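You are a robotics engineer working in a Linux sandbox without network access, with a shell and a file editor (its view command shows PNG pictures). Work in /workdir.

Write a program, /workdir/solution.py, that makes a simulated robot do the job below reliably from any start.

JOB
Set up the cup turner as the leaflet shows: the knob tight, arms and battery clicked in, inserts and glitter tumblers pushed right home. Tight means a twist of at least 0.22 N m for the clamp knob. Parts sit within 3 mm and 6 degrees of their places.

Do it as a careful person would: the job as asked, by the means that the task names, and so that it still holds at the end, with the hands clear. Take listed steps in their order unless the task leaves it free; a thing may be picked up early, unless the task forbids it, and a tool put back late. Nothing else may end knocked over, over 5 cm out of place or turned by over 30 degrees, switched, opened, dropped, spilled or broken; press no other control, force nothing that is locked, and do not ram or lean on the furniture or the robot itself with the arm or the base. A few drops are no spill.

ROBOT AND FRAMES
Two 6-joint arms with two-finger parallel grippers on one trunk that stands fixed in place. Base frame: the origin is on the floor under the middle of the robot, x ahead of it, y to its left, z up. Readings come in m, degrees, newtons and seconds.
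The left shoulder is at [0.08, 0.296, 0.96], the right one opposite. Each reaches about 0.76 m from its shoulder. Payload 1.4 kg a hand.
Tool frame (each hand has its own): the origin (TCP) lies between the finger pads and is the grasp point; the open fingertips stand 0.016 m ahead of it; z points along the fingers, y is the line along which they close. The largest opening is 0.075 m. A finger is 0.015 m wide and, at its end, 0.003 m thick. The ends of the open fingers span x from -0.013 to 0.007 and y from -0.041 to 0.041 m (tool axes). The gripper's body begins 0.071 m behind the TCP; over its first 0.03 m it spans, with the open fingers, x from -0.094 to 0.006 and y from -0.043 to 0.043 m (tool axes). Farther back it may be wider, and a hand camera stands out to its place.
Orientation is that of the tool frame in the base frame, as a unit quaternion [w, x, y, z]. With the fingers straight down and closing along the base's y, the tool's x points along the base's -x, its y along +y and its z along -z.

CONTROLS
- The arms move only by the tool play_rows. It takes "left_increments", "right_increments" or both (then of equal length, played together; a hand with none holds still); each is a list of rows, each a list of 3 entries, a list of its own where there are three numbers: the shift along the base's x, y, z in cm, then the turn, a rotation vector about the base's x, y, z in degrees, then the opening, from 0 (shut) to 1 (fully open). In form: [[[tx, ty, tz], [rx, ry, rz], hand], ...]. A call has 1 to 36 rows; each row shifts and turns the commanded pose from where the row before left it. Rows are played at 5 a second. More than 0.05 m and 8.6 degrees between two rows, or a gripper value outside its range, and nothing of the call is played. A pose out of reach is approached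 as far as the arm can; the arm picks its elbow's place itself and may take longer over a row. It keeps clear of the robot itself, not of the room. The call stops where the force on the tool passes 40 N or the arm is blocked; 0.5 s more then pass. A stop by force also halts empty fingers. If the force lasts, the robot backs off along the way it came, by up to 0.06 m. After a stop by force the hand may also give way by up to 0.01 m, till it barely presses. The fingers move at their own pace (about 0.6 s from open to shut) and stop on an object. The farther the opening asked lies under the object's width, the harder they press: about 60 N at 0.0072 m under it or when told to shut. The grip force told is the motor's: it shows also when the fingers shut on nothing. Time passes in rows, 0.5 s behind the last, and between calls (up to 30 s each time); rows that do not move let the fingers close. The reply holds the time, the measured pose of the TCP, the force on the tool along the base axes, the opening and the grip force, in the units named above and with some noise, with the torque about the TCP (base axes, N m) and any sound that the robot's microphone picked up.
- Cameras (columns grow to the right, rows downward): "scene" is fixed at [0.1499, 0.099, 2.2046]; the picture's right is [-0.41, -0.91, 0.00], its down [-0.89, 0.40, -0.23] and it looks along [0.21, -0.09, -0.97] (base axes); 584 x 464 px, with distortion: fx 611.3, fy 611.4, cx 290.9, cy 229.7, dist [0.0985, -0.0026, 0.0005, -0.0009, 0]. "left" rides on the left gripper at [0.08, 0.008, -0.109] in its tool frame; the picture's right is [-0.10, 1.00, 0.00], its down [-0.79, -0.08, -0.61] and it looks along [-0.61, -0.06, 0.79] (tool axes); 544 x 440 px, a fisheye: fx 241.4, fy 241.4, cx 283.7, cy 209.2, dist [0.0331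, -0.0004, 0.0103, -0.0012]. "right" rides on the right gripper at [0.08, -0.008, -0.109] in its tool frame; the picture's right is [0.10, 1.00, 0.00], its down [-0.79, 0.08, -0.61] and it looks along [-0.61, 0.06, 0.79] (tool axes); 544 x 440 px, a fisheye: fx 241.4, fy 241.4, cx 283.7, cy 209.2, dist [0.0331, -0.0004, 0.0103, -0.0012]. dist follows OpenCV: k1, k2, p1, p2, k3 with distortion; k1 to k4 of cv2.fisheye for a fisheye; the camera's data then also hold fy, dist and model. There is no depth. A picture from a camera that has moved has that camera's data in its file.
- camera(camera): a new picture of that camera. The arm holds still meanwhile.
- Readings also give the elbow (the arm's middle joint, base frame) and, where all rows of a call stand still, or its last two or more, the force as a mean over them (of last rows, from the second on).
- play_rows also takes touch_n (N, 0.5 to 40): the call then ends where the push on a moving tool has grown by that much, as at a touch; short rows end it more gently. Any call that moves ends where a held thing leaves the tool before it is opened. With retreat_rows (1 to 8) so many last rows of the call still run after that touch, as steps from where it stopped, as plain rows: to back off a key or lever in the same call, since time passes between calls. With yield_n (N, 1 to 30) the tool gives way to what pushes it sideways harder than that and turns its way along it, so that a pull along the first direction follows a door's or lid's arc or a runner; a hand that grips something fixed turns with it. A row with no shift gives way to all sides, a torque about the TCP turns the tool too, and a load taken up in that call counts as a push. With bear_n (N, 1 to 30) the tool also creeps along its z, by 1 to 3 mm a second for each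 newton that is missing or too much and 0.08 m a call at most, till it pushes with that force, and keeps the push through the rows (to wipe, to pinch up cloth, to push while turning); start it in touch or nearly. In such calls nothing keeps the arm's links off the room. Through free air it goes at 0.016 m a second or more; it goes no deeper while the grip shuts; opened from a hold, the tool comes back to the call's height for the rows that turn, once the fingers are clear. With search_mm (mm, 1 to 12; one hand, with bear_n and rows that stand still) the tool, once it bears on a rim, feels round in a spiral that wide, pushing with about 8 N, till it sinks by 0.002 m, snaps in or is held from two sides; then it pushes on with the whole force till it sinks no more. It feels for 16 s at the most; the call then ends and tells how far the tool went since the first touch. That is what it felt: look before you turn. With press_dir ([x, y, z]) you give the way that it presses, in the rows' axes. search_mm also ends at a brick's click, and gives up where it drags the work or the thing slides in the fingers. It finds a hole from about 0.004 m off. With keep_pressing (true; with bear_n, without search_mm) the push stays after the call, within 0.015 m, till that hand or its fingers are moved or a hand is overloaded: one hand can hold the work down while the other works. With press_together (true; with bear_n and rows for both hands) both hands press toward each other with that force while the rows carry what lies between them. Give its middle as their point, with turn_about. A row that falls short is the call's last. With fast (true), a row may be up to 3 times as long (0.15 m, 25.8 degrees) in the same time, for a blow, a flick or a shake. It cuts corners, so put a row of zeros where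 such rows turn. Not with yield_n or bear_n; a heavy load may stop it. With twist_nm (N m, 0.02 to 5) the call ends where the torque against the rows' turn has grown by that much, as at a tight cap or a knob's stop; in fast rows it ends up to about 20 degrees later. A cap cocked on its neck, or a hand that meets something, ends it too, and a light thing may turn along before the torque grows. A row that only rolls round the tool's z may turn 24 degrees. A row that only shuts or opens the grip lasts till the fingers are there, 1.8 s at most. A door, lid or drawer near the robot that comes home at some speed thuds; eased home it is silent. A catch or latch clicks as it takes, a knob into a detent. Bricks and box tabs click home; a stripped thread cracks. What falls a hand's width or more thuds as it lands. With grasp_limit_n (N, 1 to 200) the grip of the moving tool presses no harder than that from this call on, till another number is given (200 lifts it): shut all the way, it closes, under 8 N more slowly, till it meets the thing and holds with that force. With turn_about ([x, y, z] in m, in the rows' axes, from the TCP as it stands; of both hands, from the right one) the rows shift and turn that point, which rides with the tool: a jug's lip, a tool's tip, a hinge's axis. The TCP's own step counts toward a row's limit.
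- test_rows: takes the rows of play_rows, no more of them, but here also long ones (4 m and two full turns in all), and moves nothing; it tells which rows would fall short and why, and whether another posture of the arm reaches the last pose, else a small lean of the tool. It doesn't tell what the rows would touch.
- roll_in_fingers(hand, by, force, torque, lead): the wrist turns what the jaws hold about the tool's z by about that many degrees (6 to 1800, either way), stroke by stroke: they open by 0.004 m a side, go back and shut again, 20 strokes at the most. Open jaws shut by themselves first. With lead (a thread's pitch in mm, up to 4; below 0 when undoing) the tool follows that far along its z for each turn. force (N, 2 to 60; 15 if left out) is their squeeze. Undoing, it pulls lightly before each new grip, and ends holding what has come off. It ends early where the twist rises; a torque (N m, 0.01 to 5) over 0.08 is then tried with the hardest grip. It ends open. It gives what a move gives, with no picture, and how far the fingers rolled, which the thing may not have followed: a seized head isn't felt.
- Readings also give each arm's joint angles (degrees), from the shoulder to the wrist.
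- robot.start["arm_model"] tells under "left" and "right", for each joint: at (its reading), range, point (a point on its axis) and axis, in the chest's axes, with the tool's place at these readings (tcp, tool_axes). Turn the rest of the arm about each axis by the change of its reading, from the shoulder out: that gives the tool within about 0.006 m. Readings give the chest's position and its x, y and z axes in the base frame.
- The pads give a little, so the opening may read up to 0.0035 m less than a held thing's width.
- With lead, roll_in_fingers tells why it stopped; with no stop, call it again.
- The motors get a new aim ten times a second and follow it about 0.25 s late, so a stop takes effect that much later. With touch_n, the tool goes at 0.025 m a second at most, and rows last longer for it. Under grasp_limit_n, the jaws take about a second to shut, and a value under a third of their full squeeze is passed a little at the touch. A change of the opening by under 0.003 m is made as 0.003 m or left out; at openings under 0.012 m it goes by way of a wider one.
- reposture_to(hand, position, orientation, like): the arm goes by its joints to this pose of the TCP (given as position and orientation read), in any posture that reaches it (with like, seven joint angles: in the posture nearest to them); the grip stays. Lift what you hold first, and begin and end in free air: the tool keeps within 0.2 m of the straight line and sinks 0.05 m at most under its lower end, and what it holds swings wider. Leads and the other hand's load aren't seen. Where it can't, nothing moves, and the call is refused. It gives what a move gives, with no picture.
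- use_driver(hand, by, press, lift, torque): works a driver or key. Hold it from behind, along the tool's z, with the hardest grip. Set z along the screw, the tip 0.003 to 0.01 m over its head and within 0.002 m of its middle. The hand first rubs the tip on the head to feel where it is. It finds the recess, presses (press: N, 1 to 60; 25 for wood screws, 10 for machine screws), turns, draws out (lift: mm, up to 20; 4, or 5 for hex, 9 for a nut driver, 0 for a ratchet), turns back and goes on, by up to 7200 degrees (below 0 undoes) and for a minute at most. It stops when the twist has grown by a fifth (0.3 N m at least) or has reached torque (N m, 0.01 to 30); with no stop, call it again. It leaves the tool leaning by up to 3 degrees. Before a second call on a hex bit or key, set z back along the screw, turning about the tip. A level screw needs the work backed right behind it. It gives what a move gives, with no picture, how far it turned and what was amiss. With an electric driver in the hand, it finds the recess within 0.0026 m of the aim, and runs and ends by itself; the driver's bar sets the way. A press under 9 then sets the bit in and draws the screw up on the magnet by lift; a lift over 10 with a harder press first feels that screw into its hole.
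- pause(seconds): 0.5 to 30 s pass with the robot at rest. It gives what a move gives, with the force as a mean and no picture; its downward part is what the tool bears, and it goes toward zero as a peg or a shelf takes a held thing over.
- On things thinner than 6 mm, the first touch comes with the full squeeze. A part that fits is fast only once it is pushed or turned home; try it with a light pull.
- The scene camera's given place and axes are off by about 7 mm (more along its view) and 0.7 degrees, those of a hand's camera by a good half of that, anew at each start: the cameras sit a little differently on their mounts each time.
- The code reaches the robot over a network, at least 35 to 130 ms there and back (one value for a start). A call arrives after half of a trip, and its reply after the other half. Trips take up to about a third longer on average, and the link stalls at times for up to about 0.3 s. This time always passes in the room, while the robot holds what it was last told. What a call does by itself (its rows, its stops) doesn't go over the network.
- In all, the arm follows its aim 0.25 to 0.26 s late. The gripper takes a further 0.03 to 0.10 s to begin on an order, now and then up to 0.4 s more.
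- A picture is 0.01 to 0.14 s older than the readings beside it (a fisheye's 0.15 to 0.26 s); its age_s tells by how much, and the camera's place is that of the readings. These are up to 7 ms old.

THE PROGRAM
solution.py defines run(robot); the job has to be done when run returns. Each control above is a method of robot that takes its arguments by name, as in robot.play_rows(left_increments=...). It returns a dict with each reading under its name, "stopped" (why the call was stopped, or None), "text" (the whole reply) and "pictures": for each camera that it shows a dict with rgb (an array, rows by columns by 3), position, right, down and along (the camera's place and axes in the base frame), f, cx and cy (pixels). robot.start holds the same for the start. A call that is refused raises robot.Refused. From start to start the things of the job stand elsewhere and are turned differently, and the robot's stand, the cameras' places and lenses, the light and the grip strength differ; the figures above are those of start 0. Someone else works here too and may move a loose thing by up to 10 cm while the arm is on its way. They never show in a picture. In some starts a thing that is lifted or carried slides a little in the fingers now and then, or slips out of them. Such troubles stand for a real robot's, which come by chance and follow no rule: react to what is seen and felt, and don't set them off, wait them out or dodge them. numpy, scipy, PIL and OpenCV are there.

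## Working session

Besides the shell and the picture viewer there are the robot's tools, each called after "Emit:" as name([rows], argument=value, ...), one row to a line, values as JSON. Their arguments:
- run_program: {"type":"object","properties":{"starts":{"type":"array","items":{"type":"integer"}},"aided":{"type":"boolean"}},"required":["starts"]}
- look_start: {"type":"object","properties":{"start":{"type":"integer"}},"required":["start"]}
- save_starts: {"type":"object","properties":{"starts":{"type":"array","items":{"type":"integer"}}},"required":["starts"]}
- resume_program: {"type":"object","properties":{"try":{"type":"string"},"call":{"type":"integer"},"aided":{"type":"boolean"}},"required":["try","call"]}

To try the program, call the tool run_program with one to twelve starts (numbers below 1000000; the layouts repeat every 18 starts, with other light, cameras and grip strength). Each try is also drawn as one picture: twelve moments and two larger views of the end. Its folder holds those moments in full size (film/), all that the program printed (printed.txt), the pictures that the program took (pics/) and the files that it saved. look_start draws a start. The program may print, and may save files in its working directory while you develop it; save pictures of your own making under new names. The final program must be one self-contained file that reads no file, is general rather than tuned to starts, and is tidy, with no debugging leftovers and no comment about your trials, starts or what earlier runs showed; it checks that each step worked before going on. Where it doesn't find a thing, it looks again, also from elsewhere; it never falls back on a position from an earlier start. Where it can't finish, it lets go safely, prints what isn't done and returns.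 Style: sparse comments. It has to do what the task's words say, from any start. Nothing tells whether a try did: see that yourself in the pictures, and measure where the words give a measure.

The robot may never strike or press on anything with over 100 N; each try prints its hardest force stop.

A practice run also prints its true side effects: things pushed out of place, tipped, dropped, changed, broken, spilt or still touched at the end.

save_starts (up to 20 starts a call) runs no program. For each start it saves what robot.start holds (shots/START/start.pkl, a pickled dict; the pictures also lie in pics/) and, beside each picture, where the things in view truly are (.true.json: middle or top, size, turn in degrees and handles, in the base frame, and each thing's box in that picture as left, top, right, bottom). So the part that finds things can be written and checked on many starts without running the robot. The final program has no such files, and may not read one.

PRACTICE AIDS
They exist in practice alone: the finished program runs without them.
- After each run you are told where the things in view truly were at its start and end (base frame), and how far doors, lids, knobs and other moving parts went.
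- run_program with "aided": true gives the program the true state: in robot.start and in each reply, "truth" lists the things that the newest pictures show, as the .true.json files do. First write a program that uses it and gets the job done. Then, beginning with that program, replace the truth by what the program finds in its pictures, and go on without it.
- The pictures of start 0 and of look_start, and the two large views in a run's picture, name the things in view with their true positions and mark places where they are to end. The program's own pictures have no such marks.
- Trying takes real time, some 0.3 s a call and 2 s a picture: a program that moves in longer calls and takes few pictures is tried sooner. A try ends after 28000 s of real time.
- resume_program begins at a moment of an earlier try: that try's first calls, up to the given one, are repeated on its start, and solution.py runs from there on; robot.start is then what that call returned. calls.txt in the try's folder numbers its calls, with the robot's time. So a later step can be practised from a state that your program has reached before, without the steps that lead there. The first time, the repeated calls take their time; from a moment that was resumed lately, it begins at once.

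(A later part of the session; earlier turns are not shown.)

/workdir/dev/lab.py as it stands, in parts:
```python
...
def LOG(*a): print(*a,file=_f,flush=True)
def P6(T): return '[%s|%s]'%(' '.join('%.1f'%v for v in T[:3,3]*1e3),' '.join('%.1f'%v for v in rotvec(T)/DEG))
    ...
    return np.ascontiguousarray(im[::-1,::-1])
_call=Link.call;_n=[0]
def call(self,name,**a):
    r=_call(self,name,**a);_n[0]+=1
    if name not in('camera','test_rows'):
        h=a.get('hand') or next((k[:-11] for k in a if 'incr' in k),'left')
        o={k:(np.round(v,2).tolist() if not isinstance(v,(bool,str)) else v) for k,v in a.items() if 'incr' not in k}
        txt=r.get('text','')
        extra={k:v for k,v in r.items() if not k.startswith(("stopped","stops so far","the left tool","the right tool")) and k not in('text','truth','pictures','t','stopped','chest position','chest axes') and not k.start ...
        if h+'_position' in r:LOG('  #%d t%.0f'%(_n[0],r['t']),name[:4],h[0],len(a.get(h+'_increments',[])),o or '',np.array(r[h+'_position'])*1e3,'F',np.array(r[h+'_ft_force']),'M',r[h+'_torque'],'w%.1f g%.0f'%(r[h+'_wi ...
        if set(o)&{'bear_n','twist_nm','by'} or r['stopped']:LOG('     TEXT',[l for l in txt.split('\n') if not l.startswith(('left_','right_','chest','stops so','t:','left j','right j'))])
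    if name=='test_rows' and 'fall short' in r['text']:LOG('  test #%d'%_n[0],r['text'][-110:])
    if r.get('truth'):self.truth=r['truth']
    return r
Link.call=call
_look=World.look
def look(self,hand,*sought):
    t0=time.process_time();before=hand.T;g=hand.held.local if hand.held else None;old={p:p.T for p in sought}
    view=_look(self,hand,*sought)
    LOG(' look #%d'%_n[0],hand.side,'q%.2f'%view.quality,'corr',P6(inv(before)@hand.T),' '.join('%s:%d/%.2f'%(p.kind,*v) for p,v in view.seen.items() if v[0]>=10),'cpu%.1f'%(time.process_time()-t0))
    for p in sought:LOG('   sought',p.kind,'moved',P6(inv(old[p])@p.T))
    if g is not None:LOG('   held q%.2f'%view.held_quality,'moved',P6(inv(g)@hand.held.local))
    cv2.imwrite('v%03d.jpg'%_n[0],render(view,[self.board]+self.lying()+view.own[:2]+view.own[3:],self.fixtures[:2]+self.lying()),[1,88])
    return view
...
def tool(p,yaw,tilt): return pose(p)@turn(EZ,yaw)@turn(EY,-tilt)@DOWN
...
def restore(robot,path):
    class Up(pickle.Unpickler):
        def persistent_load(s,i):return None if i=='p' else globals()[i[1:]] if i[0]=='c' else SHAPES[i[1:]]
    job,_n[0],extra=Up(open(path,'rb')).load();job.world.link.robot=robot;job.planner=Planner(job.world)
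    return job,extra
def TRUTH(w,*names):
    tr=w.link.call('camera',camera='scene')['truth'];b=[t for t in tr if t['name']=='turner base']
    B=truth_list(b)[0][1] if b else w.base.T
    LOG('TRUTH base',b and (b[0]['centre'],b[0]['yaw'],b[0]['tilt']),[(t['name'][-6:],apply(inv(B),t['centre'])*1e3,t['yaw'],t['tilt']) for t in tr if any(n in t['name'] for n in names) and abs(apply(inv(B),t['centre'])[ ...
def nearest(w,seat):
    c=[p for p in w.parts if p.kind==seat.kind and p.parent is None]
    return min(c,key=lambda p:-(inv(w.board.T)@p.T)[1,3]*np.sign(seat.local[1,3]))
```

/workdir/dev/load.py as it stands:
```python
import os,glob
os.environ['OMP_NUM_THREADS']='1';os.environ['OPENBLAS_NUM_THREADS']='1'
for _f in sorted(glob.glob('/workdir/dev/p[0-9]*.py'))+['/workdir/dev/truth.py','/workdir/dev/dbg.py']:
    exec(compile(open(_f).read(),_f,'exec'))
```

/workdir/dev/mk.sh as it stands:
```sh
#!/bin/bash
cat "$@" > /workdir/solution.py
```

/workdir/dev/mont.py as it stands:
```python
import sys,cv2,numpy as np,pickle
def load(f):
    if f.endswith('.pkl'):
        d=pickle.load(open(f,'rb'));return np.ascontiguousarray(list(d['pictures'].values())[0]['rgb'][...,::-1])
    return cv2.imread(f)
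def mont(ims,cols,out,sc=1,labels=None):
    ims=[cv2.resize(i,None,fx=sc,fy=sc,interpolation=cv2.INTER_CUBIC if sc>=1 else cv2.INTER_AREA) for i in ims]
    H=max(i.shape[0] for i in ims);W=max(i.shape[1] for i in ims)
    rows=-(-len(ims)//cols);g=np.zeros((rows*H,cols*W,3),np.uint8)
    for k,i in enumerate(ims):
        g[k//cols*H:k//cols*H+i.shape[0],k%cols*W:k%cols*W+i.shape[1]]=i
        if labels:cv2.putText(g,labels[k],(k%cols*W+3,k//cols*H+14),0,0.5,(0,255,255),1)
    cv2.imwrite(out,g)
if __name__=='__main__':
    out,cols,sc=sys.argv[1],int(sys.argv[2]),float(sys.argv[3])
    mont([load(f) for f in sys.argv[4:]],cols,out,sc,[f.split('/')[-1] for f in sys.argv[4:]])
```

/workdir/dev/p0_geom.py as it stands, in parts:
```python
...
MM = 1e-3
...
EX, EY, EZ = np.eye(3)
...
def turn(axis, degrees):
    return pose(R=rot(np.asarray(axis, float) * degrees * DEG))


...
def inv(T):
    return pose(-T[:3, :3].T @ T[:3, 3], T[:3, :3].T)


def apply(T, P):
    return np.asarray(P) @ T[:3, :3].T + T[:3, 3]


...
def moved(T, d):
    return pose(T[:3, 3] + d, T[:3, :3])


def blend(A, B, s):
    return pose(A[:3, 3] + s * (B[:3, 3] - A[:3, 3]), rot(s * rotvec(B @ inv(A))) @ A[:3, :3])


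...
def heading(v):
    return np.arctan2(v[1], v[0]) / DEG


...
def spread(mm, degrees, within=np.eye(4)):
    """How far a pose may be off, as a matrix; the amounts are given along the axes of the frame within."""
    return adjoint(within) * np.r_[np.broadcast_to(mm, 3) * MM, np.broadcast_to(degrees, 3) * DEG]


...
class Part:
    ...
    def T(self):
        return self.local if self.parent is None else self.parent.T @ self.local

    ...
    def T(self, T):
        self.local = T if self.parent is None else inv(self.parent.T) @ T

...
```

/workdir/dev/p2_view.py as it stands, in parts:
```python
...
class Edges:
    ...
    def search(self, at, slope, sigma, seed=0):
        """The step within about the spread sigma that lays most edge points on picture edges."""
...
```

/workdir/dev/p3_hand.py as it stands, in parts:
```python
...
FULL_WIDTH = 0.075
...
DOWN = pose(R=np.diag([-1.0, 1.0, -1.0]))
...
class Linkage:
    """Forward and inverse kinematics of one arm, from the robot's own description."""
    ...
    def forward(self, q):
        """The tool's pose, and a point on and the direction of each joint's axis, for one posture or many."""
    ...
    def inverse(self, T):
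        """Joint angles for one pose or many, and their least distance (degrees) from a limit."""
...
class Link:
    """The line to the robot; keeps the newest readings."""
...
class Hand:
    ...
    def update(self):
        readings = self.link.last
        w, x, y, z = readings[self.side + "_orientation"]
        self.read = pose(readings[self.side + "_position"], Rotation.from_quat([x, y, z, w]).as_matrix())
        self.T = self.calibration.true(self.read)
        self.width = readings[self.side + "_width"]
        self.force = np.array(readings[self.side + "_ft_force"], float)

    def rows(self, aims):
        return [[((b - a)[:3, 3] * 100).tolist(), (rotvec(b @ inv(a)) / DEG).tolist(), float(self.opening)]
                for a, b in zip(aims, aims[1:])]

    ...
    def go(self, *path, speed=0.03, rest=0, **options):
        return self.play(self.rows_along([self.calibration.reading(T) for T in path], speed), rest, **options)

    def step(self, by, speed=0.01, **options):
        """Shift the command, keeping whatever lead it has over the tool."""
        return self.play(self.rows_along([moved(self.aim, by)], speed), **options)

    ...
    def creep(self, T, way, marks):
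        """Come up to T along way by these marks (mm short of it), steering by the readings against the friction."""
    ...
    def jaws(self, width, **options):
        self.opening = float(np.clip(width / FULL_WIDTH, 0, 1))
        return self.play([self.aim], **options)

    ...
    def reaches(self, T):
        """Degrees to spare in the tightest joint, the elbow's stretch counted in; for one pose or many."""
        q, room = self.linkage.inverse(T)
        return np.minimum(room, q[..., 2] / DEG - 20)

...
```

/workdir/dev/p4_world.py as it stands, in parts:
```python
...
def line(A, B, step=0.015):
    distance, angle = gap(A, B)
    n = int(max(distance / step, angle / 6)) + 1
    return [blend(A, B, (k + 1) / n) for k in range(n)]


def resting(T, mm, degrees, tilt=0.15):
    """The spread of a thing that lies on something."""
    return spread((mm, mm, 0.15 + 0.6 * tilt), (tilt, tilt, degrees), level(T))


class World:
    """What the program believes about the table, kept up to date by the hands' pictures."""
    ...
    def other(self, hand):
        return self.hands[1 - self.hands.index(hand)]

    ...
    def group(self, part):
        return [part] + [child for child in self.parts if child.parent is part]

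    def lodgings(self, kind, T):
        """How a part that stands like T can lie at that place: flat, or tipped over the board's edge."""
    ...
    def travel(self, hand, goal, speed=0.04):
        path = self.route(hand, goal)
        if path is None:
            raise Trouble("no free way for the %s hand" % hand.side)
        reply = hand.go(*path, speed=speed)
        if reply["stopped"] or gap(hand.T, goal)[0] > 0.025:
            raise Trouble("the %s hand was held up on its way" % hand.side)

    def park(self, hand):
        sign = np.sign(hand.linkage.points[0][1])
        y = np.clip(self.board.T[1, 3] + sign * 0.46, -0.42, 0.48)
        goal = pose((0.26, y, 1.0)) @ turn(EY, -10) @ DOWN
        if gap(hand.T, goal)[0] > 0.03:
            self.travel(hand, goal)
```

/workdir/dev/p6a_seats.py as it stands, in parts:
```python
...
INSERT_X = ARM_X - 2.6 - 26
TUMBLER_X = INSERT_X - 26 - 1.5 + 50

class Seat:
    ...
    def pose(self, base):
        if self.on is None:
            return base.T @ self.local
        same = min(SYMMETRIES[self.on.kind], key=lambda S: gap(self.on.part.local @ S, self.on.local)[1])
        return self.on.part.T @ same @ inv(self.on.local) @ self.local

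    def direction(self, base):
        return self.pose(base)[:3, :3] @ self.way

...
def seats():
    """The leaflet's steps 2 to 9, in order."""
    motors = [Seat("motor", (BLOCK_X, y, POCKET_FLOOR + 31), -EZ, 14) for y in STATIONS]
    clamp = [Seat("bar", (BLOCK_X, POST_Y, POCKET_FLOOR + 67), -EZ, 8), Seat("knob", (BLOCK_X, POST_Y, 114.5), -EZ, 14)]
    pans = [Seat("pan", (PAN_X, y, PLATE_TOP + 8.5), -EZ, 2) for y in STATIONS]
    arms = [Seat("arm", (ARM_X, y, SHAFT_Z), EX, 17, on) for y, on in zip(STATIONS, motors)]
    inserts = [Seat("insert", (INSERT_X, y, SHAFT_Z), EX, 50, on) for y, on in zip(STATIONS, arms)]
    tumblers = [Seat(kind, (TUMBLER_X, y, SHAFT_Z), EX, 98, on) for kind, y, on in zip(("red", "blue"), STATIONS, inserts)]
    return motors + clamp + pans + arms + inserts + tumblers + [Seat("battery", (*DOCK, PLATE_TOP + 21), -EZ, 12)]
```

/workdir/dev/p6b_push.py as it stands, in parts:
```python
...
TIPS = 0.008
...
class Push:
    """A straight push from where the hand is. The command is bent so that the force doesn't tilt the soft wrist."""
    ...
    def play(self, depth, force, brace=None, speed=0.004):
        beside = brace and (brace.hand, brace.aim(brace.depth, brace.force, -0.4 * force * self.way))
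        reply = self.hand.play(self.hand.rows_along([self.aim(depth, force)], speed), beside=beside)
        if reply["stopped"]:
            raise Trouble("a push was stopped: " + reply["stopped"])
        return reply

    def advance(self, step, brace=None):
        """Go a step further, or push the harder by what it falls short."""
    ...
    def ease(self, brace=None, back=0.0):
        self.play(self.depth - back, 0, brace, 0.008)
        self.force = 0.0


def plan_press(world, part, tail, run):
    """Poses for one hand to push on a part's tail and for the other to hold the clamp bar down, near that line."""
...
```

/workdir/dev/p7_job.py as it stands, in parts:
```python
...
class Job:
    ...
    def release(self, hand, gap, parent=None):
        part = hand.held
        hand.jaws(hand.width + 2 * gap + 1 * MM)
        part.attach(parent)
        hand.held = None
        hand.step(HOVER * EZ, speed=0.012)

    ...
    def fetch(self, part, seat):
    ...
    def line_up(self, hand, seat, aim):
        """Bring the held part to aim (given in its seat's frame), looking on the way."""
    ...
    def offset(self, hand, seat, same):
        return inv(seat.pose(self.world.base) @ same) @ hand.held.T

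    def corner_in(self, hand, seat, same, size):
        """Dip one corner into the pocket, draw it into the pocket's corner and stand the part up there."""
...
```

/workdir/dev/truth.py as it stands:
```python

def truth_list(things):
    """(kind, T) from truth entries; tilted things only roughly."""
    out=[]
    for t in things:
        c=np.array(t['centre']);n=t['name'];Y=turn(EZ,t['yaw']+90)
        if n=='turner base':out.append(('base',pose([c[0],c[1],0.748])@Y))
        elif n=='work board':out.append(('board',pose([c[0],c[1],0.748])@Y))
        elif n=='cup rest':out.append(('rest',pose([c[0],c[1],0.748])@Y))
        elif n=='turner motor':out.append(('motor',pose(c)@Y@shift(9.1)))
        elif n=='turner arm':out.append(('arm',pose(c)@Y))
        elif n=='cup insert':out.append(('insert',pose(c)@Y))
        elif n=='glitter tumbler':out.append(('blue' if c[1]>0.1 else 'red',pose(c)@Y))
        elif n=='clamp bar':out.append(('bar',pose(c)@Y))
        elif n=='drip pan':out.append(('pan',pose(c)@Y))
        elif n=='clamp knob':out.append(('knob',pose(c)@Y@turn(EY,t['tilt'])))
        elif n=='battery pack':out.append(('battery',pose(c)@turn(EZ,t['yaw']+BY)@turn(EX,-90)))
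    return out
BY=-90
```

View /workdir/runs/024_start15/film.png

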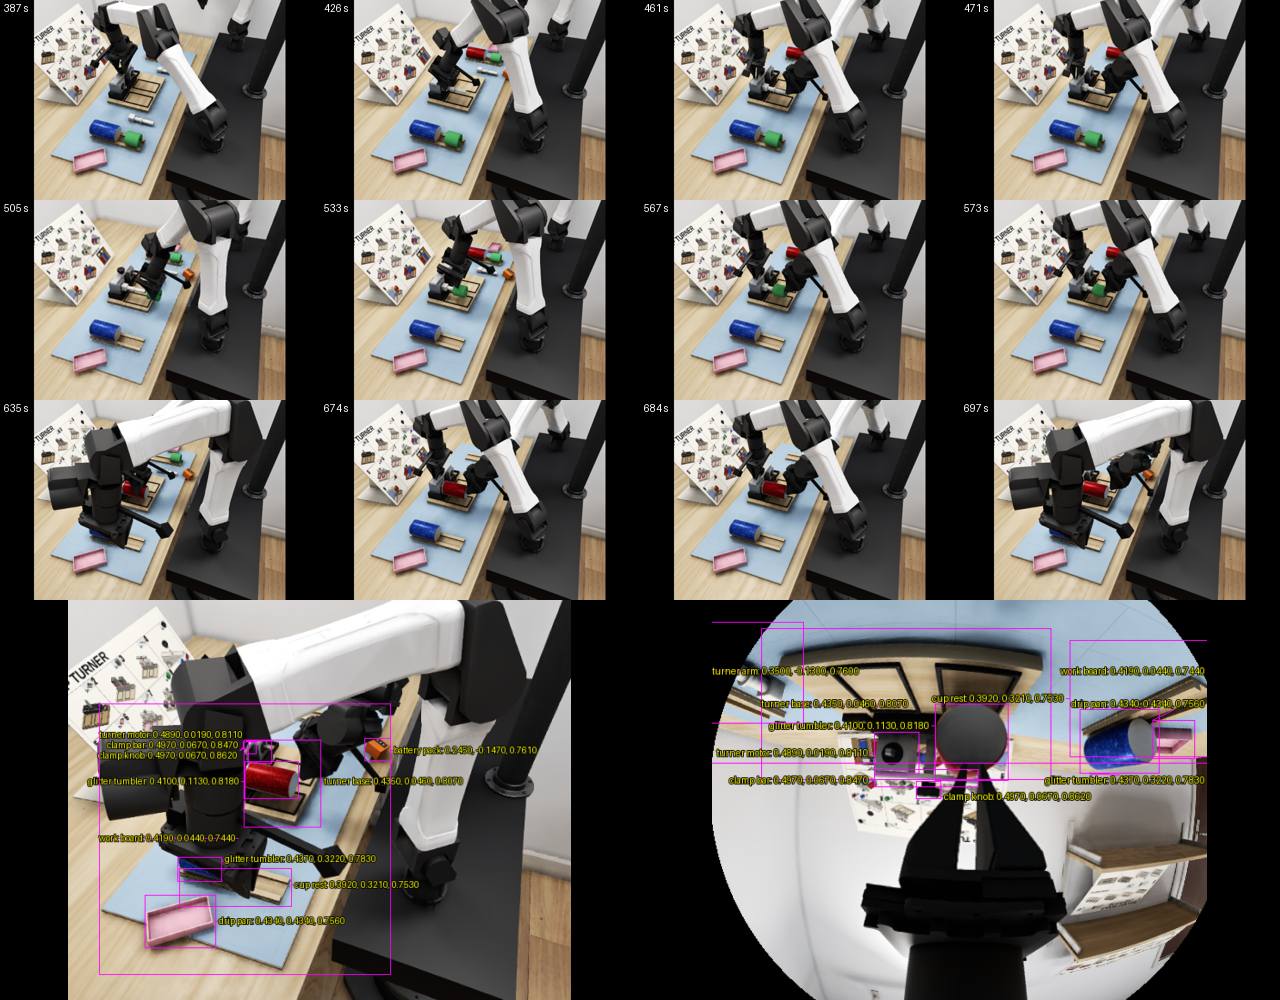

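```bash
cd /workdir
python3 - <<'E'
p='dev/p6a_seats.py';s=open(p).read()
s=s.replace("INSERT_X - 26 - 1.5 + 50","INSERT_X - 26 - 4 + 50").replace("EX, 98, on","EX, 96, on")
open(p,'w').write(s)
E
cat > tmp/e14.py <<'E'

def brace_on(w,helper,T,force=24):
    helper.opening=TIPS/FULL_WIDTH;w.travel(helper,moved(T,0.02*EZ));helper.creep(T,-EZ,(15,10,6))
    b=Push(helper,-EZ,apply(helper.T,(0,0,0.016)))
    b.play(0.007,0);
    for f in(8,force):
        b.depth=(helper.T[:3,3]-b.origin)@b.way;b.force=f;b.play(b.depth,f)
    return b
def slide(h,way,part,far,name,w,limit=4.5,step=0.006):
    p=Push(h,way,part.T[:3,3]);out=[]
    while p.force<limit and p.depth<far:
        p.advance(0.003 if p.depth<0.012 else step);out.append('%.1f/%.1f'%(p.depth*1e3,p.force))
    LOG('SLIDE',way.round(),*out);TRUTH(w,name);p.ease(back=0.001)
def run(robot):
    job,x=restore(robot,'/workdir/runs/013_start15/ck_210.pkl');w=job.world;L,R=w.hands;base=w.base;_n[0]=232
    for a,b in zip(job.seats,seats()):a.local,a.engaged=b.local,b.engaged
    w.link.last=robot.start;L.update();L.aim=L.read;L.opening=1.0
    w.travel(L,tool((0.40,0.1,0.92),0,20));base.slack=resting(base.T,2,2);w.look(L,base)
    for p in w.parts:
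        if p.kind in('pan','battery') and p.T[1,3]<0:p.T=w.lodgings(p.kind,p.T)[-1]
    for seat,name in zip(job.seats[7::2],('turner arm','insert','tumbler')):
        part=nearest(w,seat)
        move=job.fetch(part,seat);h=move.hand
        same=inv(seat.pose(base))@move.place.T;same[:3,3]=0
        way=seat.direction(base)
        job.line_up(h,seat,pose(-(seat.engaged+0.002)*EX)@same);LOG('OFF',P6(job.offset(h,seat,same)))
        slide(h,way,part,seat.engaged+0.01,name,w)
        if seat.kind!='arm':
            slide(h,-way,part,0.012,name,w,5.5);slide(h,way,part,0.03,name,w)
        job.release(h,move.gaps[1],base);seat.part=part;part.slack=spread((3,1,1),1.5);w.look(h,base,part)
        LOG('PART',P6(part.local));TRUTH(w,name)
        left=max(seat.local[0,3]-part.local[0,3],0)
        tail=apply(part.T,(part.shape.corners[:,0].min(),0,0))+(0.014*EZ if seat.kind=='insert' else 0)
        pusher,P,H=plan_press(w,part,tail,left);helper=w.other(pusher)
        LOG('PRESS',pusher.side,describe(P),describe(H),apply(inv(base.T),H[:3,3])*1e3)
        w.park(h);b=brace_on(w,helper,H,28)
        pusher.opening=TIPS/FULL_WIDTH;w.travel(pusher,moved(P,-0.016*way));w.look(pusher,base,part)
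        tail2=apply(part.T,(part.shape.corners[:,0].min(),0,0))+(0.014*EZ if seat.kind=='insert' else 0);P=moved(P,tail2-tail)
        pusher.creep(P,way,(11,7,4));p=Push(pusher,way,apply(pusher.T,(0,0,0.016)));o0=helper.T;out=[]
        for k in range(50):
            r=p.advance(0.006,b);out.append('%.1f/%.1f/%.0f'%(p.depth*1e3,p.force,-pusher.force@way))
            if p.force>(22 if seat.kind=='arm' else 29) or p.depth>left+0.03 or 'heard' in r:break
        LOG('PUSH',*out,'held',(helper.T-o0)[:3,3]*1e3)
        TRUTH(w,name);p.ease(b,0.014);b.ease();helper.step(0.04*EZ);pusher.step(0.03*EZ-0.01*way)
        part.local=pose((seat.local[0,3],*part.local[1:3,3]),part.local[:3,:3]);part.slack=spread((3,1,1),1.5);base.slack=resting(base.T,3,2)
        w.look(pusher,base,part);LOG('PART',P6(part.local));TRUTH(w,name);w.park(helper)
        if seat.kind!='arm':
            w.park(pusher);h.opening=1.0;G=part.T@move.grasp;w.travel(h,moved(G,0.05*EZ));w.look(h,base,part);h.creep(part.T@move.grasp,-EZ,(30,15,6,2,0));h.jaws(0)
            slide(h,-way,part,0.012,name,w,5.5);slide(h,way,part,0.03,name,w);h.jaws(0.072);h.step(0.05*EZ)
    seat=job.seats[-1];part=nearest(w,seat);move=job.fetch(part,seat);h=move.hand;same=np.eye(4);LOG(describe(move.place.T@move.grasp),P6(move.grasp))
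    job.corner_in(h,seat,same,np.array([44,30,42]));TRUTH(w,'battery')
    p=Push(h,-EZ,part.T[:3,3])
    for k in range(20):
        r=p.advance(0.0015);LOG('OFF',P6(job.offset(h,seat,same)),'force %.1f'%p.force)
        if k%3==2:TRUTH(w,'battery')
        if p.force>25:break
    p.ease();job.release(h,move.gaps[1],base);part.slack=spread(2,2);w.look(h,base,part);LOG('PART',P6(part.local));TRUTH(w,'battery')
def describe(T):
    z=T[:3,2];return 't%d/y%d'%(np.degrees(np.arccos(-z[2])),heading(-T[:3,0]))
E
dev/mk.sh dev/p[0-7]*.py dev/truth.py dev/lab.py tmp/e14.py
```

```text
(no output)
```

Emit:
resume_program(try="013_start15", call=232, aided=true)

```text
start 15: the program crashed; ended at 831 s after 422 calls; force stops 0; side effects: none; picture: runs/025_start15/film.png
truly, at the start (base frame, m): turner base middle [0.433, 0.044, 0.807], turned -89.0 degrees; turner motor middle [0.494, 0.231, 0.779], turned -89.0 degrees; drip pan middle [0.434, 0.434, 0.756], turned -51.0 degrees; cup insert middle [0.325, 0.32, 0.778], turned -89.0 degrees; glitter tumbler middle [0.45, -0.233, 0.783], turned -89.0 degrees; turner motor middle [0.487, -0.123, 0.779], turned 1.0 degrees; drip pan middle [0.39, -0.374, 0.756], turned 3.0 degrees; cup insert middle [0.339, -0.236, 0.778], turned -89.0 degrees; glitter tumbler middle [0.436, 0.322, 0.783], turned -89.0 degrees; clamp bar middle [0.287, 0.086, 0.753], turned -89.0 degrees; turner arm middle [0.341, 0.214, 0.76], turned -89.0 degrees; turner arm middle [0.35, -0.13, 0.76], turned -89.0 degrees; clamp knob middle [0.311, -0.071, 0.758], turned 97.0 degrees; battery pack middle [0.245, -0.147, 0.761], turned -179.0 degrees; work board middle [0.418, 0.044, 0.744], turned -89.0 degrees; cup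 rest middle [0.405, -0.234, 0.753], turned -89.0 degrees
truly, at the end (base frame, m): turner base middle [0.44, 0.044, 0.807], turned -87.0 degrees; turner motor middle [0.49, 0.115, 0.811], turned -87.0 degrees; drip pan middle [0.434, 0.434, 0.756], turned -51.0 degrees; cup insert middle [0.326, 0.32, 0.778], turned -88.0 degrees; glitter tumbler middle [0.45, -0.233, 0.783], turned -89.0 degrees; turner motor middle [0.495, 0.019, 0.811], turned -87.0 degrees; drip pan middle [0.391, -0.374, 0.756], turned 3.0 degrees; glitter tumbler middle [0.417, 0.015, 0.818], turned -87.0 degrees; clamp bar middle [0.5, 0.067, 0.847], turned -88.0 degrees; turner arm middle [0.342, 0.214, 0.76], turned -89.0 degrees; turner arm middle [0.426, 0.016, 0.82], turned -87.0 degrees; clamp knob middle [0.501, 0.067, 0.862], turned 79.0 degrees; battery pack middle [0.245, -0.147, 0.761], turned -179.0 degrees; cup rest middle [0.392, 0.322, 0.753], turned -88.0 degrees; cup rest middle [0.405, -0.234, 0.753], turned -89.0 degrees
Traceback (most recent call last):
  File "solution.py", line 1579, in run
    seat=job.seats[-1];part=nearest(w,seat);move=job.fetch(part,seat);h=move.hand;same=np.eye(4);LOG(describe(move.place.T@move.grasp),P6(move.grasp))
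                                                 ~~~~~~~~~^^^^^^^^^^^
  File "solution.py", line 1387, in fetch
    self.take(part, move)
    ~~~~~~~~~^^^^^^^^^^^^
  File "solution.py", line 1353, in take
    world.travel(hand, moved(part.T @ move.grasp, HOVER * EZ))
    ~~~~~~~~~~~~^^^^^^^^^^^^^^^^^^^^^^^^^^^^^^^^^^^^^^^^^^^^^^
  File "solution.py", line 1034, in travel
    raise Trouble("no free way for the %s hand" % hand.side)
<run_path>.Trouble: no free way for the right hand
```

```bash
cd /workdir; python3 dev/show.py runs/025_start15 232 900 0 | sed -e 's/  *< #/ #/' -e 's/ w[0-9.]* g[0-9]*//' | cut -c1-330
```

```text
MOVE arm 5.457488430667426 [('right', (0.024), ((0.008), (0.008)))]
OFF [-18.8 -0.5 -0.4|-0.3 0.1 0.1] #261 F [-7.4 -5.8 -0.3]
SLIDE [ 1. 0. -0.] 2.5/0.1 4.9/0.3 7.2/0.5 9.8/0.7 12.1/0.9 17.3/1.1 17.9/2.7 18.8/4.2 19.2/5.9
TRUTH base ([0.433, 0.046, 0.807], -88.0, 0) [('er arm', ([-17. , -28.4, 72. ]), -88.0, 90)]
PART [-19.0 -28.5 72.1|0.4 -0.9 0.4]
TRUTH base ([0.433, 0.046, 0.807], -88.0, 0) [('er arm', ([-17. , -28.4, 70. ]), -88.0, 93)]
PRESS right t52/y1 t14/y-90 [ 64.3 -24.3 121.7]
 #301 t474 play r 4 [362.9 14.1 829.8] F [-21.9 2. 3.5] {'heard': 'snap'}
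PUSH 6.4/-0.2/2 9.9/1.1/2 10.6/3.9/8 11.4/6.6/6 12.2/9.3/13 13.2/11.9/15 14.4/14.4/19 15.2/17.1/21 16.6/19.6/22 held [-3. -1.7 -0.9]
TRUTH base ([0.434, 0.046, 0.807], -88.0, 0) [('er arm', ([-16. , -28.5, 70. ]), -88.0, 92)]
PART [-15.4 -28.1 72.5|0.4 0.1 0.1]
TRUTH base ([0.434, 0.046, 0.807], -88.0, 0) [('er arm', ([-16. , -28.5, 72. ]), -88.0, 90)]
MOVE insert 5.4327678435406535 [('right', (0.05), ((0.008), (0.008)))]
OFF [-52.3 -0.9 -0.5|-0.2 0.0 -0.1] #334 F [-1.5 -2.4 0. ]
SLIDE [1. 0. 0.] 3.3/-0.1 5.8/0.0 7.2/0.5 10.3/0.5 13.4/0.4 18.6/0.7 22.8/1.2 26.0/2.0 30.5/2.4 36.6/2.4 43.0/2.3 49.9/2.0 55.1/2.2 55.5/3.8 56.0/5.4
TRUTH base ([0.434, 0.046, 0.807], -88.0, 0) [('insert', ([-44. , -27.5, 72. ]), -88.0, 90)]
SLIDE [-1. -0. -0.] 0.5/0.7 2.6/0.9 4.6/1.2 7.1/1.3 9.9/1.4 13.2/1.3
TRUTH base ([0.434, 0.046, 0.807], -88.0, 0) [('insert', ([-57., -28., 71.]), -88.0, 90)]
SLIDE [1. 0. 0.] 1.8/0.3 3.1/0.8 5.8/0.9 6.8/1.4 9.2/1.6 11.9/1.7 14.0/1.9 14.6/3.4 15.0/4.9
TRUTH base ([0.434, 0.046, 0.807], -88.0, 0) [('insert', ([-44. , -28.5, 72. ]), -88.0, 90)]
PART [-43.6 -27.8 71.3|0.2 1.0 0.2]
TRUTH base ([0.434, 0.046, 0.807], -88.0, 0) [('insert', ([-44. , -27.5, 71. ]), -88.0, 90)]
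PRESS right t52/y1 t29/y-75 [ 64.5 -20.2 121. ]
PUSH 3.5/1.3/3 4.1/4.1/6 4.8/6.8/5 5.7/9.5/11 6.4/12.3/10 7.0/15.1/15 7.5/17.9/16 8.4/20.6/23 9.4/23.2/24 9.8/26.1/24 11.6/28.3/29 15.3/29.4/30 held [-5.8 -2.1 -2.3]
TRUTH base ([0.439, 0.044, 0.807], -87.0, 0) [('insert', ([-44.5, -27.7, 72. ]), -88.0, 89)]
PART [-43.5 -27.9 71.9|0.2 0.7 -0.1]
TRUTH base ([0.439, 0.044, 0.807], -87.0, 0) [('insert', ([-44.5, -27.7, 71. ]), -87.0, 90)]
SLIDE [-1. -0. -0.] 1.9/0.3 2.9/0.8 4.2/1.3 4.7/2.0 6.8/2.2 9.4/2.3 12.1/2.4
TRUTH base ([0.439, 0.044, 0.807], -87.0, 0) [('insert', ([-53.5, -27.2, 71. ]), -87.0, 90)]
SLIDE [1. 0. 0.] 1.6/0.4 2.1/1.1 7.3/0.5 9.9/0.6 13.0/0.6 13.7/2.0 14.1/3.5 14.7/5.0
TRUTH base ([0.439, 0.044, 0.807], -87.0, 0) [('insert', ([-44.5, -27.7, 71. ]), -87.0, 90)]
MOVE blue 5.342321353716591 [('left', (0.05620000000000001), ((0.008), (0.008)))]
OFF [-98.1 -0.0 0.3|-0.1 -0.1 0.1] #469 F [ 1.1 -2.9 -0.7]
SLIDE [ 1. 0. -0.] 3.3/-0.1 6.2/-0.1 9.0/0.0 11.1/0.3 14.1/0.3 21.0/-0.0 27.1/-0.0 32.5/0.2 38.2/0.2 44.8/0.1 50.7/0.1 57.4/-0.1 61.9/0.3 67.6/0.4 73.8/0.4 79.5/0.4 84.4/0.8 90.7/0.7 94.2/1.4 96.5/2.6 97.4/4.1 97.9/5.8
TRUTH base ([0.439, 0.044, 0.807], -87.0, 0) [('umbler', ([-24.5, -27.8, 70. ]), -87.0, 90)]
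SLIDE [-1. -0. 0.] 1.8/0.3 2.3/1.0 2.8/1.7 3.5/2.4 5.1/2.7 7.6/2.9 10.0/3.0 12.4/3.2
TRUTH base ([0.439, 0.044, 0.807], -87.0, 0) [('umbler', ([-33.5, -27.3, 70. ]), -87.0, 91)]
SLIDE [ 1. 0. -0.] 1.7/0.4 4.3/0.5 5.5/1.0 8.6/1.0 11.3/1.0 11.8/1.7 12.0/2.5 12.3/3.3 13.0/4.7
TRUTH base ([0.439, 0.044, 0.807], -87.0, 0) [('umbler', ([-23.5, -27.8, 70. ]), -87.0, 90)]
PART [-29.3 -28.0 73.2|0.1 1.6 0.2]
TRUTH base ([0.439, 0.044, 0.807], -87.0, 0) [('umbler', ([-24.5, -27.8, 70. ]), -87.0, 90)]
PRESS right t52/y2 t29/y-93 [ 62.7 -20.9 122.3]
PUSH 4.6/0.7/2 8.4/1.9/5 9.4/4.5/4 10.0/7.4/7 10.3/10.4/8 11.2/13.2/11 12.0/15.9/17 12.4/18.9/17 13.2/21.6/22 13.9/24.4/25 14.5/27.3/27 15.3/30.1/25 held [-12.1 -1.9 -3.6]
TRUTH base ([0.44, 0.044, 0.807], -87.0, 0) [('umbler', ([-24.5, -27.8, 70. ]), -87.0, 90)]
PART [-27.1 -28.1 71.0|0.1 2.0 0.1]
TRUTH base ([0.44, 0.044, 0.807], -87.0, 0) [('umbler', ([-24.5, -27.8, 70. ]), -87.0, 90)]
SLIDE [-1. -0. 0.] 1.1/0.5 2.6/0.9 4.0/1.3 7.0/1.3 11.0/1.1 13.8/1.1
TRUTH base ([0.44, 0.044, 0.807], -87.0, 0) [('umbler', ([-38.5, -27. , 70. ]), -87.0, 90)]
SLIDE [ 1. 0. -0.] 1.3/0.5 2.2/1.0 5.9/0.8 10.3/0.5 13.4/0.4 14.6/1.7 15.0/3.3 15.5/4.8
TRUTH base ([0.44, 0.044, 0.807], -87.0, 0) [('umbler', ([-24.5, -27.8, 70. ]), -87.0, 90)]
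MOVE battery 8.893404824751457 [('right', (0.044), ((0.008), (0.008)))]
 test #589 eaches the last pose from here; it does with the tool turned by [0.0, 30.0, -1.0] degrees about the base axes)
 test #590 eaches the last pose from here; it does with the tool turned by [0.0, 30.0, -1.0] degrees about the base axes)
 test #591 eaches the last pose from here; it does with the tool turned by [0.0, 30.0, -1.0] degrees about the base axes)
 test #592 eaches the last pose from here; it does with the tool turned by [0.0, 30.0, -1.0] degrees about the base axes)
 test #593 eaches the last pose from here; it does with the tool turned by [0.0, 30.0, -1.0] degrees about the base axes)
 test #594 eaches the last pose from here; it does with the tool turned by [0.0, 30.0, -1.0] degrees about the base axes)
 test #595 eaches the last pose from here; it does with the tool turned by [0.0, 30.0, -1.0] degrees about the base axes)
 test #596 eaches the last pose from here; it does with the tool turned by [0.0, 30.0, -1.0] degrees about the base axes)
 test #597 eaches the last pose from here; it does with the tool turned by [0.0, 30.0, -1.0] degrees about the base axes)
 test #598 eaches the last pose from here; it does with the tool turned by [0.0, 30.0, -1.0] degrees about the base axes)
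 test #599 eaches the last pose from here; it does with the tool turned by [0.0, 30.0, -1.0] degrees about the base axes)
 test #600 eaches the last pose from here; it does with the tool turned by [0.0, 30.0, -1.0] degrees about the base axes)
 test #601 eaches the last pose from here; it does with the tool turned by [0.0, 30.0, -1.0] degrees about the base axes)
 test #602 eaches the last pose from here; it does with the tool turned by [0.0, 30.0, -1.0] degrees about the base axes)
 test #603 eaches the last pose from here; it does with the tool turned by [0.0, 30.0, -1.0] degrees about the base axes)
 test #604 eaches the last pose from here; it does with the tool turned by [0.0, 30.0, -1.0] degrees about the base axes)
 test #605 eaches the last pose from here; it does with the tool turned by [0.0, 30.0, -1.0] degrees about the base axes)
 test #606 eaches the last pose from here; it does with the tool turned by [0.0, 30.0, -1.0] degrees about the base axes)
 test #607 eaches the last pose from here; it does with the tool turned by [0.0, 30.0, -1.0] degrees about the base axes)
 test #608 eaches the last pose from here; it does with the tool turned by [0.0, 30.0, -1.0] degrees about the base axes)
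 test #609 eaches the last pose from here; it does with the tool turned by [0.0, 30.0, -1.0] degrees about the base axes)
 test #610 eaches the last pose from here; it does with the tool turned by [0.0, 30.0, -1.0] degrees about the base axes)
 test #611 eaches the last pose from here; it does with the tool turned by [0.0, 30.0, -1.0] degrees about the base axes)
 test #612 eaches the last pose from here; it does with the tool turned by [0.0, 30.0, -1.0] degrees about the base axes)
 test #613 eaches the last pose from here; it does with the tool turned by [0.0, 30.0, -1.0] degrees about the base axes)
 test #614 eaches the last pose from here; it does with the tool turned by [0.0, 30.0, -1.0] degrees about the base axes)
 test #615 eaches the last pose from here; it does with the tool turned by [0.0, 30.0, -1.0] degrees about the base axes)
 test #616 eaches the last pose from here; it does with the tool turned by [0.0, 30.0, -1.0] degrees about the base axes)
 test #617 eaches the last pose from here; it does with the tool turned by [0.0, 30.0, -1.0] degrees about the base axes)
 test #618 eaches the last pose from here; it does with the tool turned by [0.0, 30.0, -1.0] degrees about the base axes)
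 test #619 eaches the last pose from here; it does with the tool turned by [0.0, 30.0, -1.0] degrees about the base axes)
 test #620 eaches the last pose from here; it does with the tool turned by [0.0, 30.0, -1.0] degrees about the base axes)
 test #621 eaches the last pose from here; it does with the tool turned by [0.0, 30.0, -1.0] degrees about the base axes)
 test #622 eaches the last pose from here; it does with the tool turned by [0.0, 30.0, -1.0] degrees about the base axes)
 test #623 eaches the last pose from here; it does with the tool turned by [0.0, 30.0, -1.0] degrees about the base axes)
 test #624 eaches the last pose from here; it does with the tool turned by [0.0, 30.0, -1.0] degrees about the base axes)
 test #625 eaches the last pose from here; it does with the tool turned by [0.0, 30.0, -1.0] degrees about the base axes)
 test #626 eaches the last pose from here; it does with the tool turned by [0.0, 30.0, -1.0] degrees about the base axes)
 test #627 eaches the last pose from here; it does with the tool turned by [0.0, 30.0, -1.0] degrees about the base axes)
 test #628 eaches the last pose from here; it does with the tool turned by [0.0, 30.0, -1.0] degrees about the base axes)
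 test #629 eaches the last pose from here; it does with the tool turned by [0.0, 30.0, -1.0] degrees about the base axes)
 test #630 eaches the last pose from here; it does with the tool turned by [0.0, 30.0, -1.0] degrees about the base axes)
 test #631 eaches the last pose from here; it does with the tool turned by [0.0, 30.0, -1.0] degrees about the base axes)
 test #632 eaches the last pose from here; it does with the tool turned by [0.0, 30.0, -1.0] degrees about the base axes)
 test #633 eaches the last pose from here; it does with the tool turned by [0.0, 30.0, -1.0] degrees about the base axes)
 test #634 eaches the last pose from here; it does with the tool turned by [0.0, 30.0, -1.0] degrees about the base axes)
 test #635 eaches the last pose from here; it does with the tool turned by [0.0, 30.0, -1.0] degrees about the base axes)
 test #636 eaches the last pose from here; it does with the tool turned by [0.0, 30.0, -1.0] degrees about the base axes)
 test #637 eaches the last pose from here; it does with the tool turned by [0.0, 30.0, -1.0] degrees about the base axes)
 test #638 eaches the last pose from here; it does with the tool turned by [0.0, 30.0, -1.0] degrees about the base axes)
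 test #639 eaches the last pose from here; it does with the tool turned by [0.0, 30.0, -1.0] degrees about the base axes)
 test #640 eaches the last pose from here; it does with the tool turned by [0.0, 30.0, -1.0] degrees about the base axes)
 test #641 eaches the last pose from here; it does with the tool turned by [0.0, 30.0, -1.0] degrees about the base axes)
 test #642 eaches the last pose from here; it does with the tool turned by [0.0, 30.0, -1.0] degrees about the base axes)
 test #643 eaches the last pose from here; it does with the tool turned by [0.0, 30.0, -1.0] degrees about the base axes)
 test #644 eaches the last pose from here; it does with the tool turned by [0.0, 30.0, -1.0] degrees about the base axes)
 test #645 eaches the last pose from here; it does with the tool turned by [0.0, 30.0, -1.0] degrees about the base axes)
 test #646 eaches the last pose from here; it does with the tool turned by [0.0, 30.0, -1.0] degrees about the base axes)
 test #647 eaches the last pose from here; it does with the tool turned by [0.0, 30.0, -1.0] degrees about the base axes)
 test #648 eaches the last pose from here; it does with the tool turned by [0.0, 30.0, -1.0] degrees about the base axes)
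 test #649 eaches the last pose from here; it does with the tool turned by [0.0, 30.0, -1.0] degrees about the base axes)
 test #650 eaches the last pose from here; it does with the tool turned by [0.0, 30.0, -1.0] degrees about the base axes)
 test #651 eaches the last pose from here; it does with the tool turned by [0.0, 30.0, -1.0] degrees about the base axes)
 test #652 eaches the last pose from here; it does with the tool turned by [0.0, 30.0, -1.0] degrees about the base axes)
 test #653 eaches the last pose from here; it does with the tool turned by [0.0, 30.0, -1.0] degrees about the base axes)
 test #654 eaches the last pose from here; it does with the tool turned by [0.0, 30.0, -1.0] degrees about the base axes)
```

```bash
cd /workdir
python3 - <<'E'
p='/workdir/dev/lab.py';s=open(p).read()
s=s.replace("    if name=='test_rows' and 'fall short' in r['text']:LOG('  test #%d'%_n[0],r['text'][-110:])\n","    if name=='test_rows' and 'fall short' in r['text']:\n        _t[0]+=1\n        if _t[0]%20==1:LOG('  test #%d'%_n[0],r['text'][r['text'].find('(row'):][:70])\n")
s=s.replace("_call=Link.call;_n=[0]","_call=Link.call;_n=[0];_t=[0]")
open(p,'w').write(s)
E
cat > tmp/e15.py <<'E'

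def run(robot):
    w=World(robot);rng=np.random.default_rng(int(abs(w.hands[0].T[1,3])*1e4));D=[]
    for h,sg in zip(w.hands,(1,-1)):h.opening=0.8;h.go(pose((0.30,0.5*sg,1.0))@turn(EY,-10)@DOWN)
    for a,sg in zip(w.hands,(1,-1)):
        a.go(pose((0.36,0.25*sg,0.95))@turn(EY,-10)@DOWN)
        for k in range(700):
            lo,hi=sorted((-0.2*sg,0.6*sg))
            while True:
                p=rng.uniform((0.12,lo,0.74),(0.34,hi,0.95 if k%3==0 else 0.8));lean=rng.uniform(0,360)
                A=pose(p)@turn(np.array([np.cos(lean),np.sin(lean),0]),rng.uniform(0,60))@turn(EZ,heading(p-a.linkage.points[0])+rng.uniform(-110,110))@DOWN
                pa=[blend(a.aim,A,s) for s in np.linspace(0,1,35)[1:]]
                if (a.reaches(np.array(pa))>3).all():break
            r=robot.test_rows(**{a.side+'_increments':a.rows([a.aim]+pa)});D.append((a.side,np.array(pa),r['text']))
        a.go(pose((0.30,0.5*sg,1.0))@turn(EY,-10)@DOWN)
    pickle.dump((D,{k:v for k,v in robot.start.items() if k!='truth'}),open('D.pkl','wb'))
E
dev/mk.sh dev/p[0-7]*.py dev/truth.py dev/lab.py tmp/e15.py; grep -n "^ look" runs/025_start15/log.txt | grep blue | tail -8 | cut -c1-200; grep -n "PART" runs/025_start15/log.txt
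```

```text
207: look #408 right q0.62 corr [0.0 -0.1 0.2|0.1 0.0 0.0] board:66/0.69 base:848/0.58 motor:116/0.70 pan:16/0.73 insert:13/0.47 red:117/0.66 motor:21/0.61 insert:82/0.63 blue:107/0.63 bar:92/0.50 arm
215: look #416 right q0.66 corr [0.6 -0.0 -0.8|-0.1 -0.1 0.0] board:112/0.66 base:908/0.68 motor:47/0.68 pan:60/0.73 insert:18/0.61 red:118/0.67 motor:59/0.43 pan:12/0.57 insert:124/0.55 blue:111/0.61
250: look #448 left q0.63 corr [0.1 0.3 0.8|0.5 -0.2 0.0] board:68/0.70 base:668/0.59 motor:119/0.79 pan:286/0.68 insert:48/0.60 motor:43/0.67 insert:22/0.81 blue:143/0.72 bar:125/0.65 arm:129/0.48 ar
255: look #452 left q0.61 corr [-0.2 -0.2 0.1|0.1 -0.0 -0.0] board:47/0.71 base:640/0.52 motor:120/0.77 pan:284/0.71 insert:51/0.54 motor:51/0.61 blue:143/0.74 bar:126/0.70 arm:128/0.49 arm:57/0.62 kn
331: look #517 left q0.70 corr [0.5 0.3 0.3|0.1 0.1 0.1] board:123/0.64 base:868/0.74 motor:93/0.76 pan:24/0.79 red:101/0.70 motor:29/0.83 pan:44/0.61 blue:135/0.65 bar:107/0.72 arm:115/0.56 knob:25/0
346: look #531 right q0.59 corr [-0.4 -0.5 0.4|0.3 0.1 -0.2] board:88/0.67 base:771/0.52 motor:109/0.63 pan:55/0.71 insert:20/0.84 red:104/0.78 pan:11/0.71 blue:38/0.37 bar:26/0.51 arm:125/0.54 rest:1
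370: look #552 right q0.59 corr [0.3 -0.2 0.4|0.1 0.1 0.0] board:82/0.68 base:782/0.53 motor:111/0.72 pan:65/0.77 insert:20/0.78 red:115/0.61 blue:59/0.53 bar:71/0.48 arm:133/0.54 knob:10/0.87 rest:11
378: look #560 left q0.68 corr [-0.4 0.1 -0.9|-0.0 -0.0 -0.0] board:125/0.65 base:863/0.72 motor:90/0.71 pan:23/0.74 red:113/0.68 motor:29/0.86 pan:64/0.59 blue:143/0.58 bar:97/0.74 arm:116/0.55 knob:
55:PART [-19.0 -28.5 72.1|0.4 -0.9 0.4]
91:PART [-15.4 -28.1 72.5|0.4 0.1 0.1]
171:PART [-43.6 -27.8 71.3|0.2 1.0 0.2]
210:PART [-43.5 -27.9 71.9|0.2 0.7 -0.1]
334:PART [-29.3 -28.0 73.2|0.1 1.6 0.2]
373:PART [-27.1 -28.1 71.0|0.1 2.0 0.1]
```

Emit:
run_program(starts=[15], aided=true)

```text
start 15: the program ran to its end; ended at 145 s after 1406 calls; force stops 0; side effects: none; picture: runs/026_start15/film.png
truly, at the start (base frame, m): turner base middle [0.433, 0.044, 0.807], turned -89.0 degrees; turner motor middle [0.494, 0.231, 0.779], turned -89.0 degrees; drip pan middle [0.434, 0.434, 0.756], turned -51.0 degrees; cup insert middle [0.325, 0.32, 0.778], turned -89.0 degrees; glitter tumbler middle [0.45, -0.233, 0.783], turned -89.0 degrees; turner motor middle [0.487, -0.123, 0.779], turned 1.0 degrees; drip pan middle [0.39, -0.374, 0.756], turned 3.0 degrees; cup insert middle [0.339, -0.236, 0.778], turned -89.0 degrees; glitter tumbler middle [0.436, 0.322, 0.783], turned -89.0 degrees; clamp bar middle [0.287, 0.086, 0.753], turned -89.0 degrees; turner arm middle [0.341, 0.214, 0.76], turned -89.0 degrees; turner arm middle [0.35, -0.13, 0.76], turned -89.0 degrees; clamp knob middle [0.311, -0.071, 0.758], turned 97.0 degrees; battery pack middle [0.245, -0.147, 0.761], turned -179.0 degrees; work board middle [0.418, 0.044, 0.744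], turned -89.0 degrees; cup rest middle [0.405, -0.234, 0.753], turned -89.0 degrees
truly, at the end (base frame, m): turner base middle [0.433, 0.044, 0.807], turned -89.0 degrees; turner motor middle [0.494, 0.231, 0.779], turned -89.0 degrees; drip pan middle [0.434, 0.434, 0.756], turned -51.0 degrees; cup insert middle [0.325, 0.32, 0.778], turned -89.0 degrees; glitter tumbler middle [0.45, -0.233, 0.783], turned -89.0 degrees; turner motor middle [0.487, -0.123, 0.779], turned 1.0 degrees; drip pan middle [0.39, -0.374, 0.756], turned 3.0 degrees; cup insert middle [0.339, -0.236, 0.778], turned -89.0 degrees; glitter tumbler middle [0.436, 0.322, 0.783], turned -89.0 degrees; clamp bar middle [0.287, 0.086, 0.753], turned -89.0 degrees; turner arm middle [0.341, 0.214, 0.76], turned -89.0 degrees; turner arm middle [0.35, -0.13, 0.76], turned -89.0 degrees; clamp knob middle [0.311, -0.071, 0.758], turned 97.0 degrees; battery pack middle [0.245, -0.147, 0.761], turned -179.0 degrees; cup rest middle [0.391, 0.321, 0.753], turned -89.0 degrees; cup rest middle [0.405, -0.234, 0.753], turned -89.0 degrees
```

```bash
cd /workdir; cat > tmp/k6.py <<'E'
exec(open('/workdir/dev/load.py').read())
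import re,collections
from scipy.optimize import minimize
np.set_printoptions(precision=3,suppress=True,linewidth=200)
D,s=pickle.load(open('runs/026_start15/D.pkl','rb'))
L={h:Linkage(s,h) for h in('left','right')}
print(collections.Counter((re.search(r'\(row \d+: ([^;]*)',d[2]).group(1) if 'short' in d[2] else 'ok') for d in D))
T=[];Y=[];Q=[]
for h,pa,txt in D:
    m=re.search(r'\(row (\d+): ([^;]*)',txt);k=int(m.group(1))-1 if m else None
    if m and 'body' not in m.group(2) and 'itself' not in m.group(2):continue
    for i,y in ([(k-1,1),(k,-1),(k-4,1)] if m else [(33,1),(28,1)]):
        t=pa[max(i,0)].copy()
        if h=='right':
            M=np.diag([1,-1,1,1.]);t=M@t@M
        T.append(t);Y.append(y)
T=np.array(T);Y=np.array(Y);q=L['left'].inverse(T)[0];P=L['left'].forward(q)[1]
pickle.dump((T,Y,q,P),open('tmp/body.pkl','wb'))
import PIL.Image as I,PIL.ImageDraw as Dr
im=I.new('RGB',(1350,900),'white');d=Dr.Draw(im)
for c,p in enumerate([(88,0,-120),(-44.5,0,-185),(0,0,0)]):
    X=T[:,:3,:3]@(np.array(p)*MM)+T[:,:3,3]
    for r,(a,b,oa,ob) in enumerate([(0,2,0,0.7),(0,1,0,-0.25)]):
        sc=1000 if r==0 else 500
        for g in np.arange(0,0.45,0.05):d.line([c*450+g*sc,r*450,c*450+g*sc,r*450+449],fill=(230,230,230))
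        for g in np.arange(0,0.9,0.05):
            if g*sc<450:d.line([c*450,r*450+449-g*sc,c*450+449,r*450+449-g*sc],fill=(230,230,230))
        for yy,col in((1,(150,200,255)),(-1,(255,0,0))):
            for x in X[Y==yy]:
                u,v=c*450+(x[a]-oa)*sc,r*450+449-(x[b]-ob)*sc;d.ellipse([u-1,v-1,u+1,v+1],fill=col)
im.save('tmp/a.png')
E
python3 tmp/k6.py; python3 dev/mont.py tmp/b.png 2 0.7 runs/025_start15/v517.jpg runs/025_start15/v552.jpg
```

```text
Counter({'ok': 861, "the arm would meet the robot's body": 539})
```

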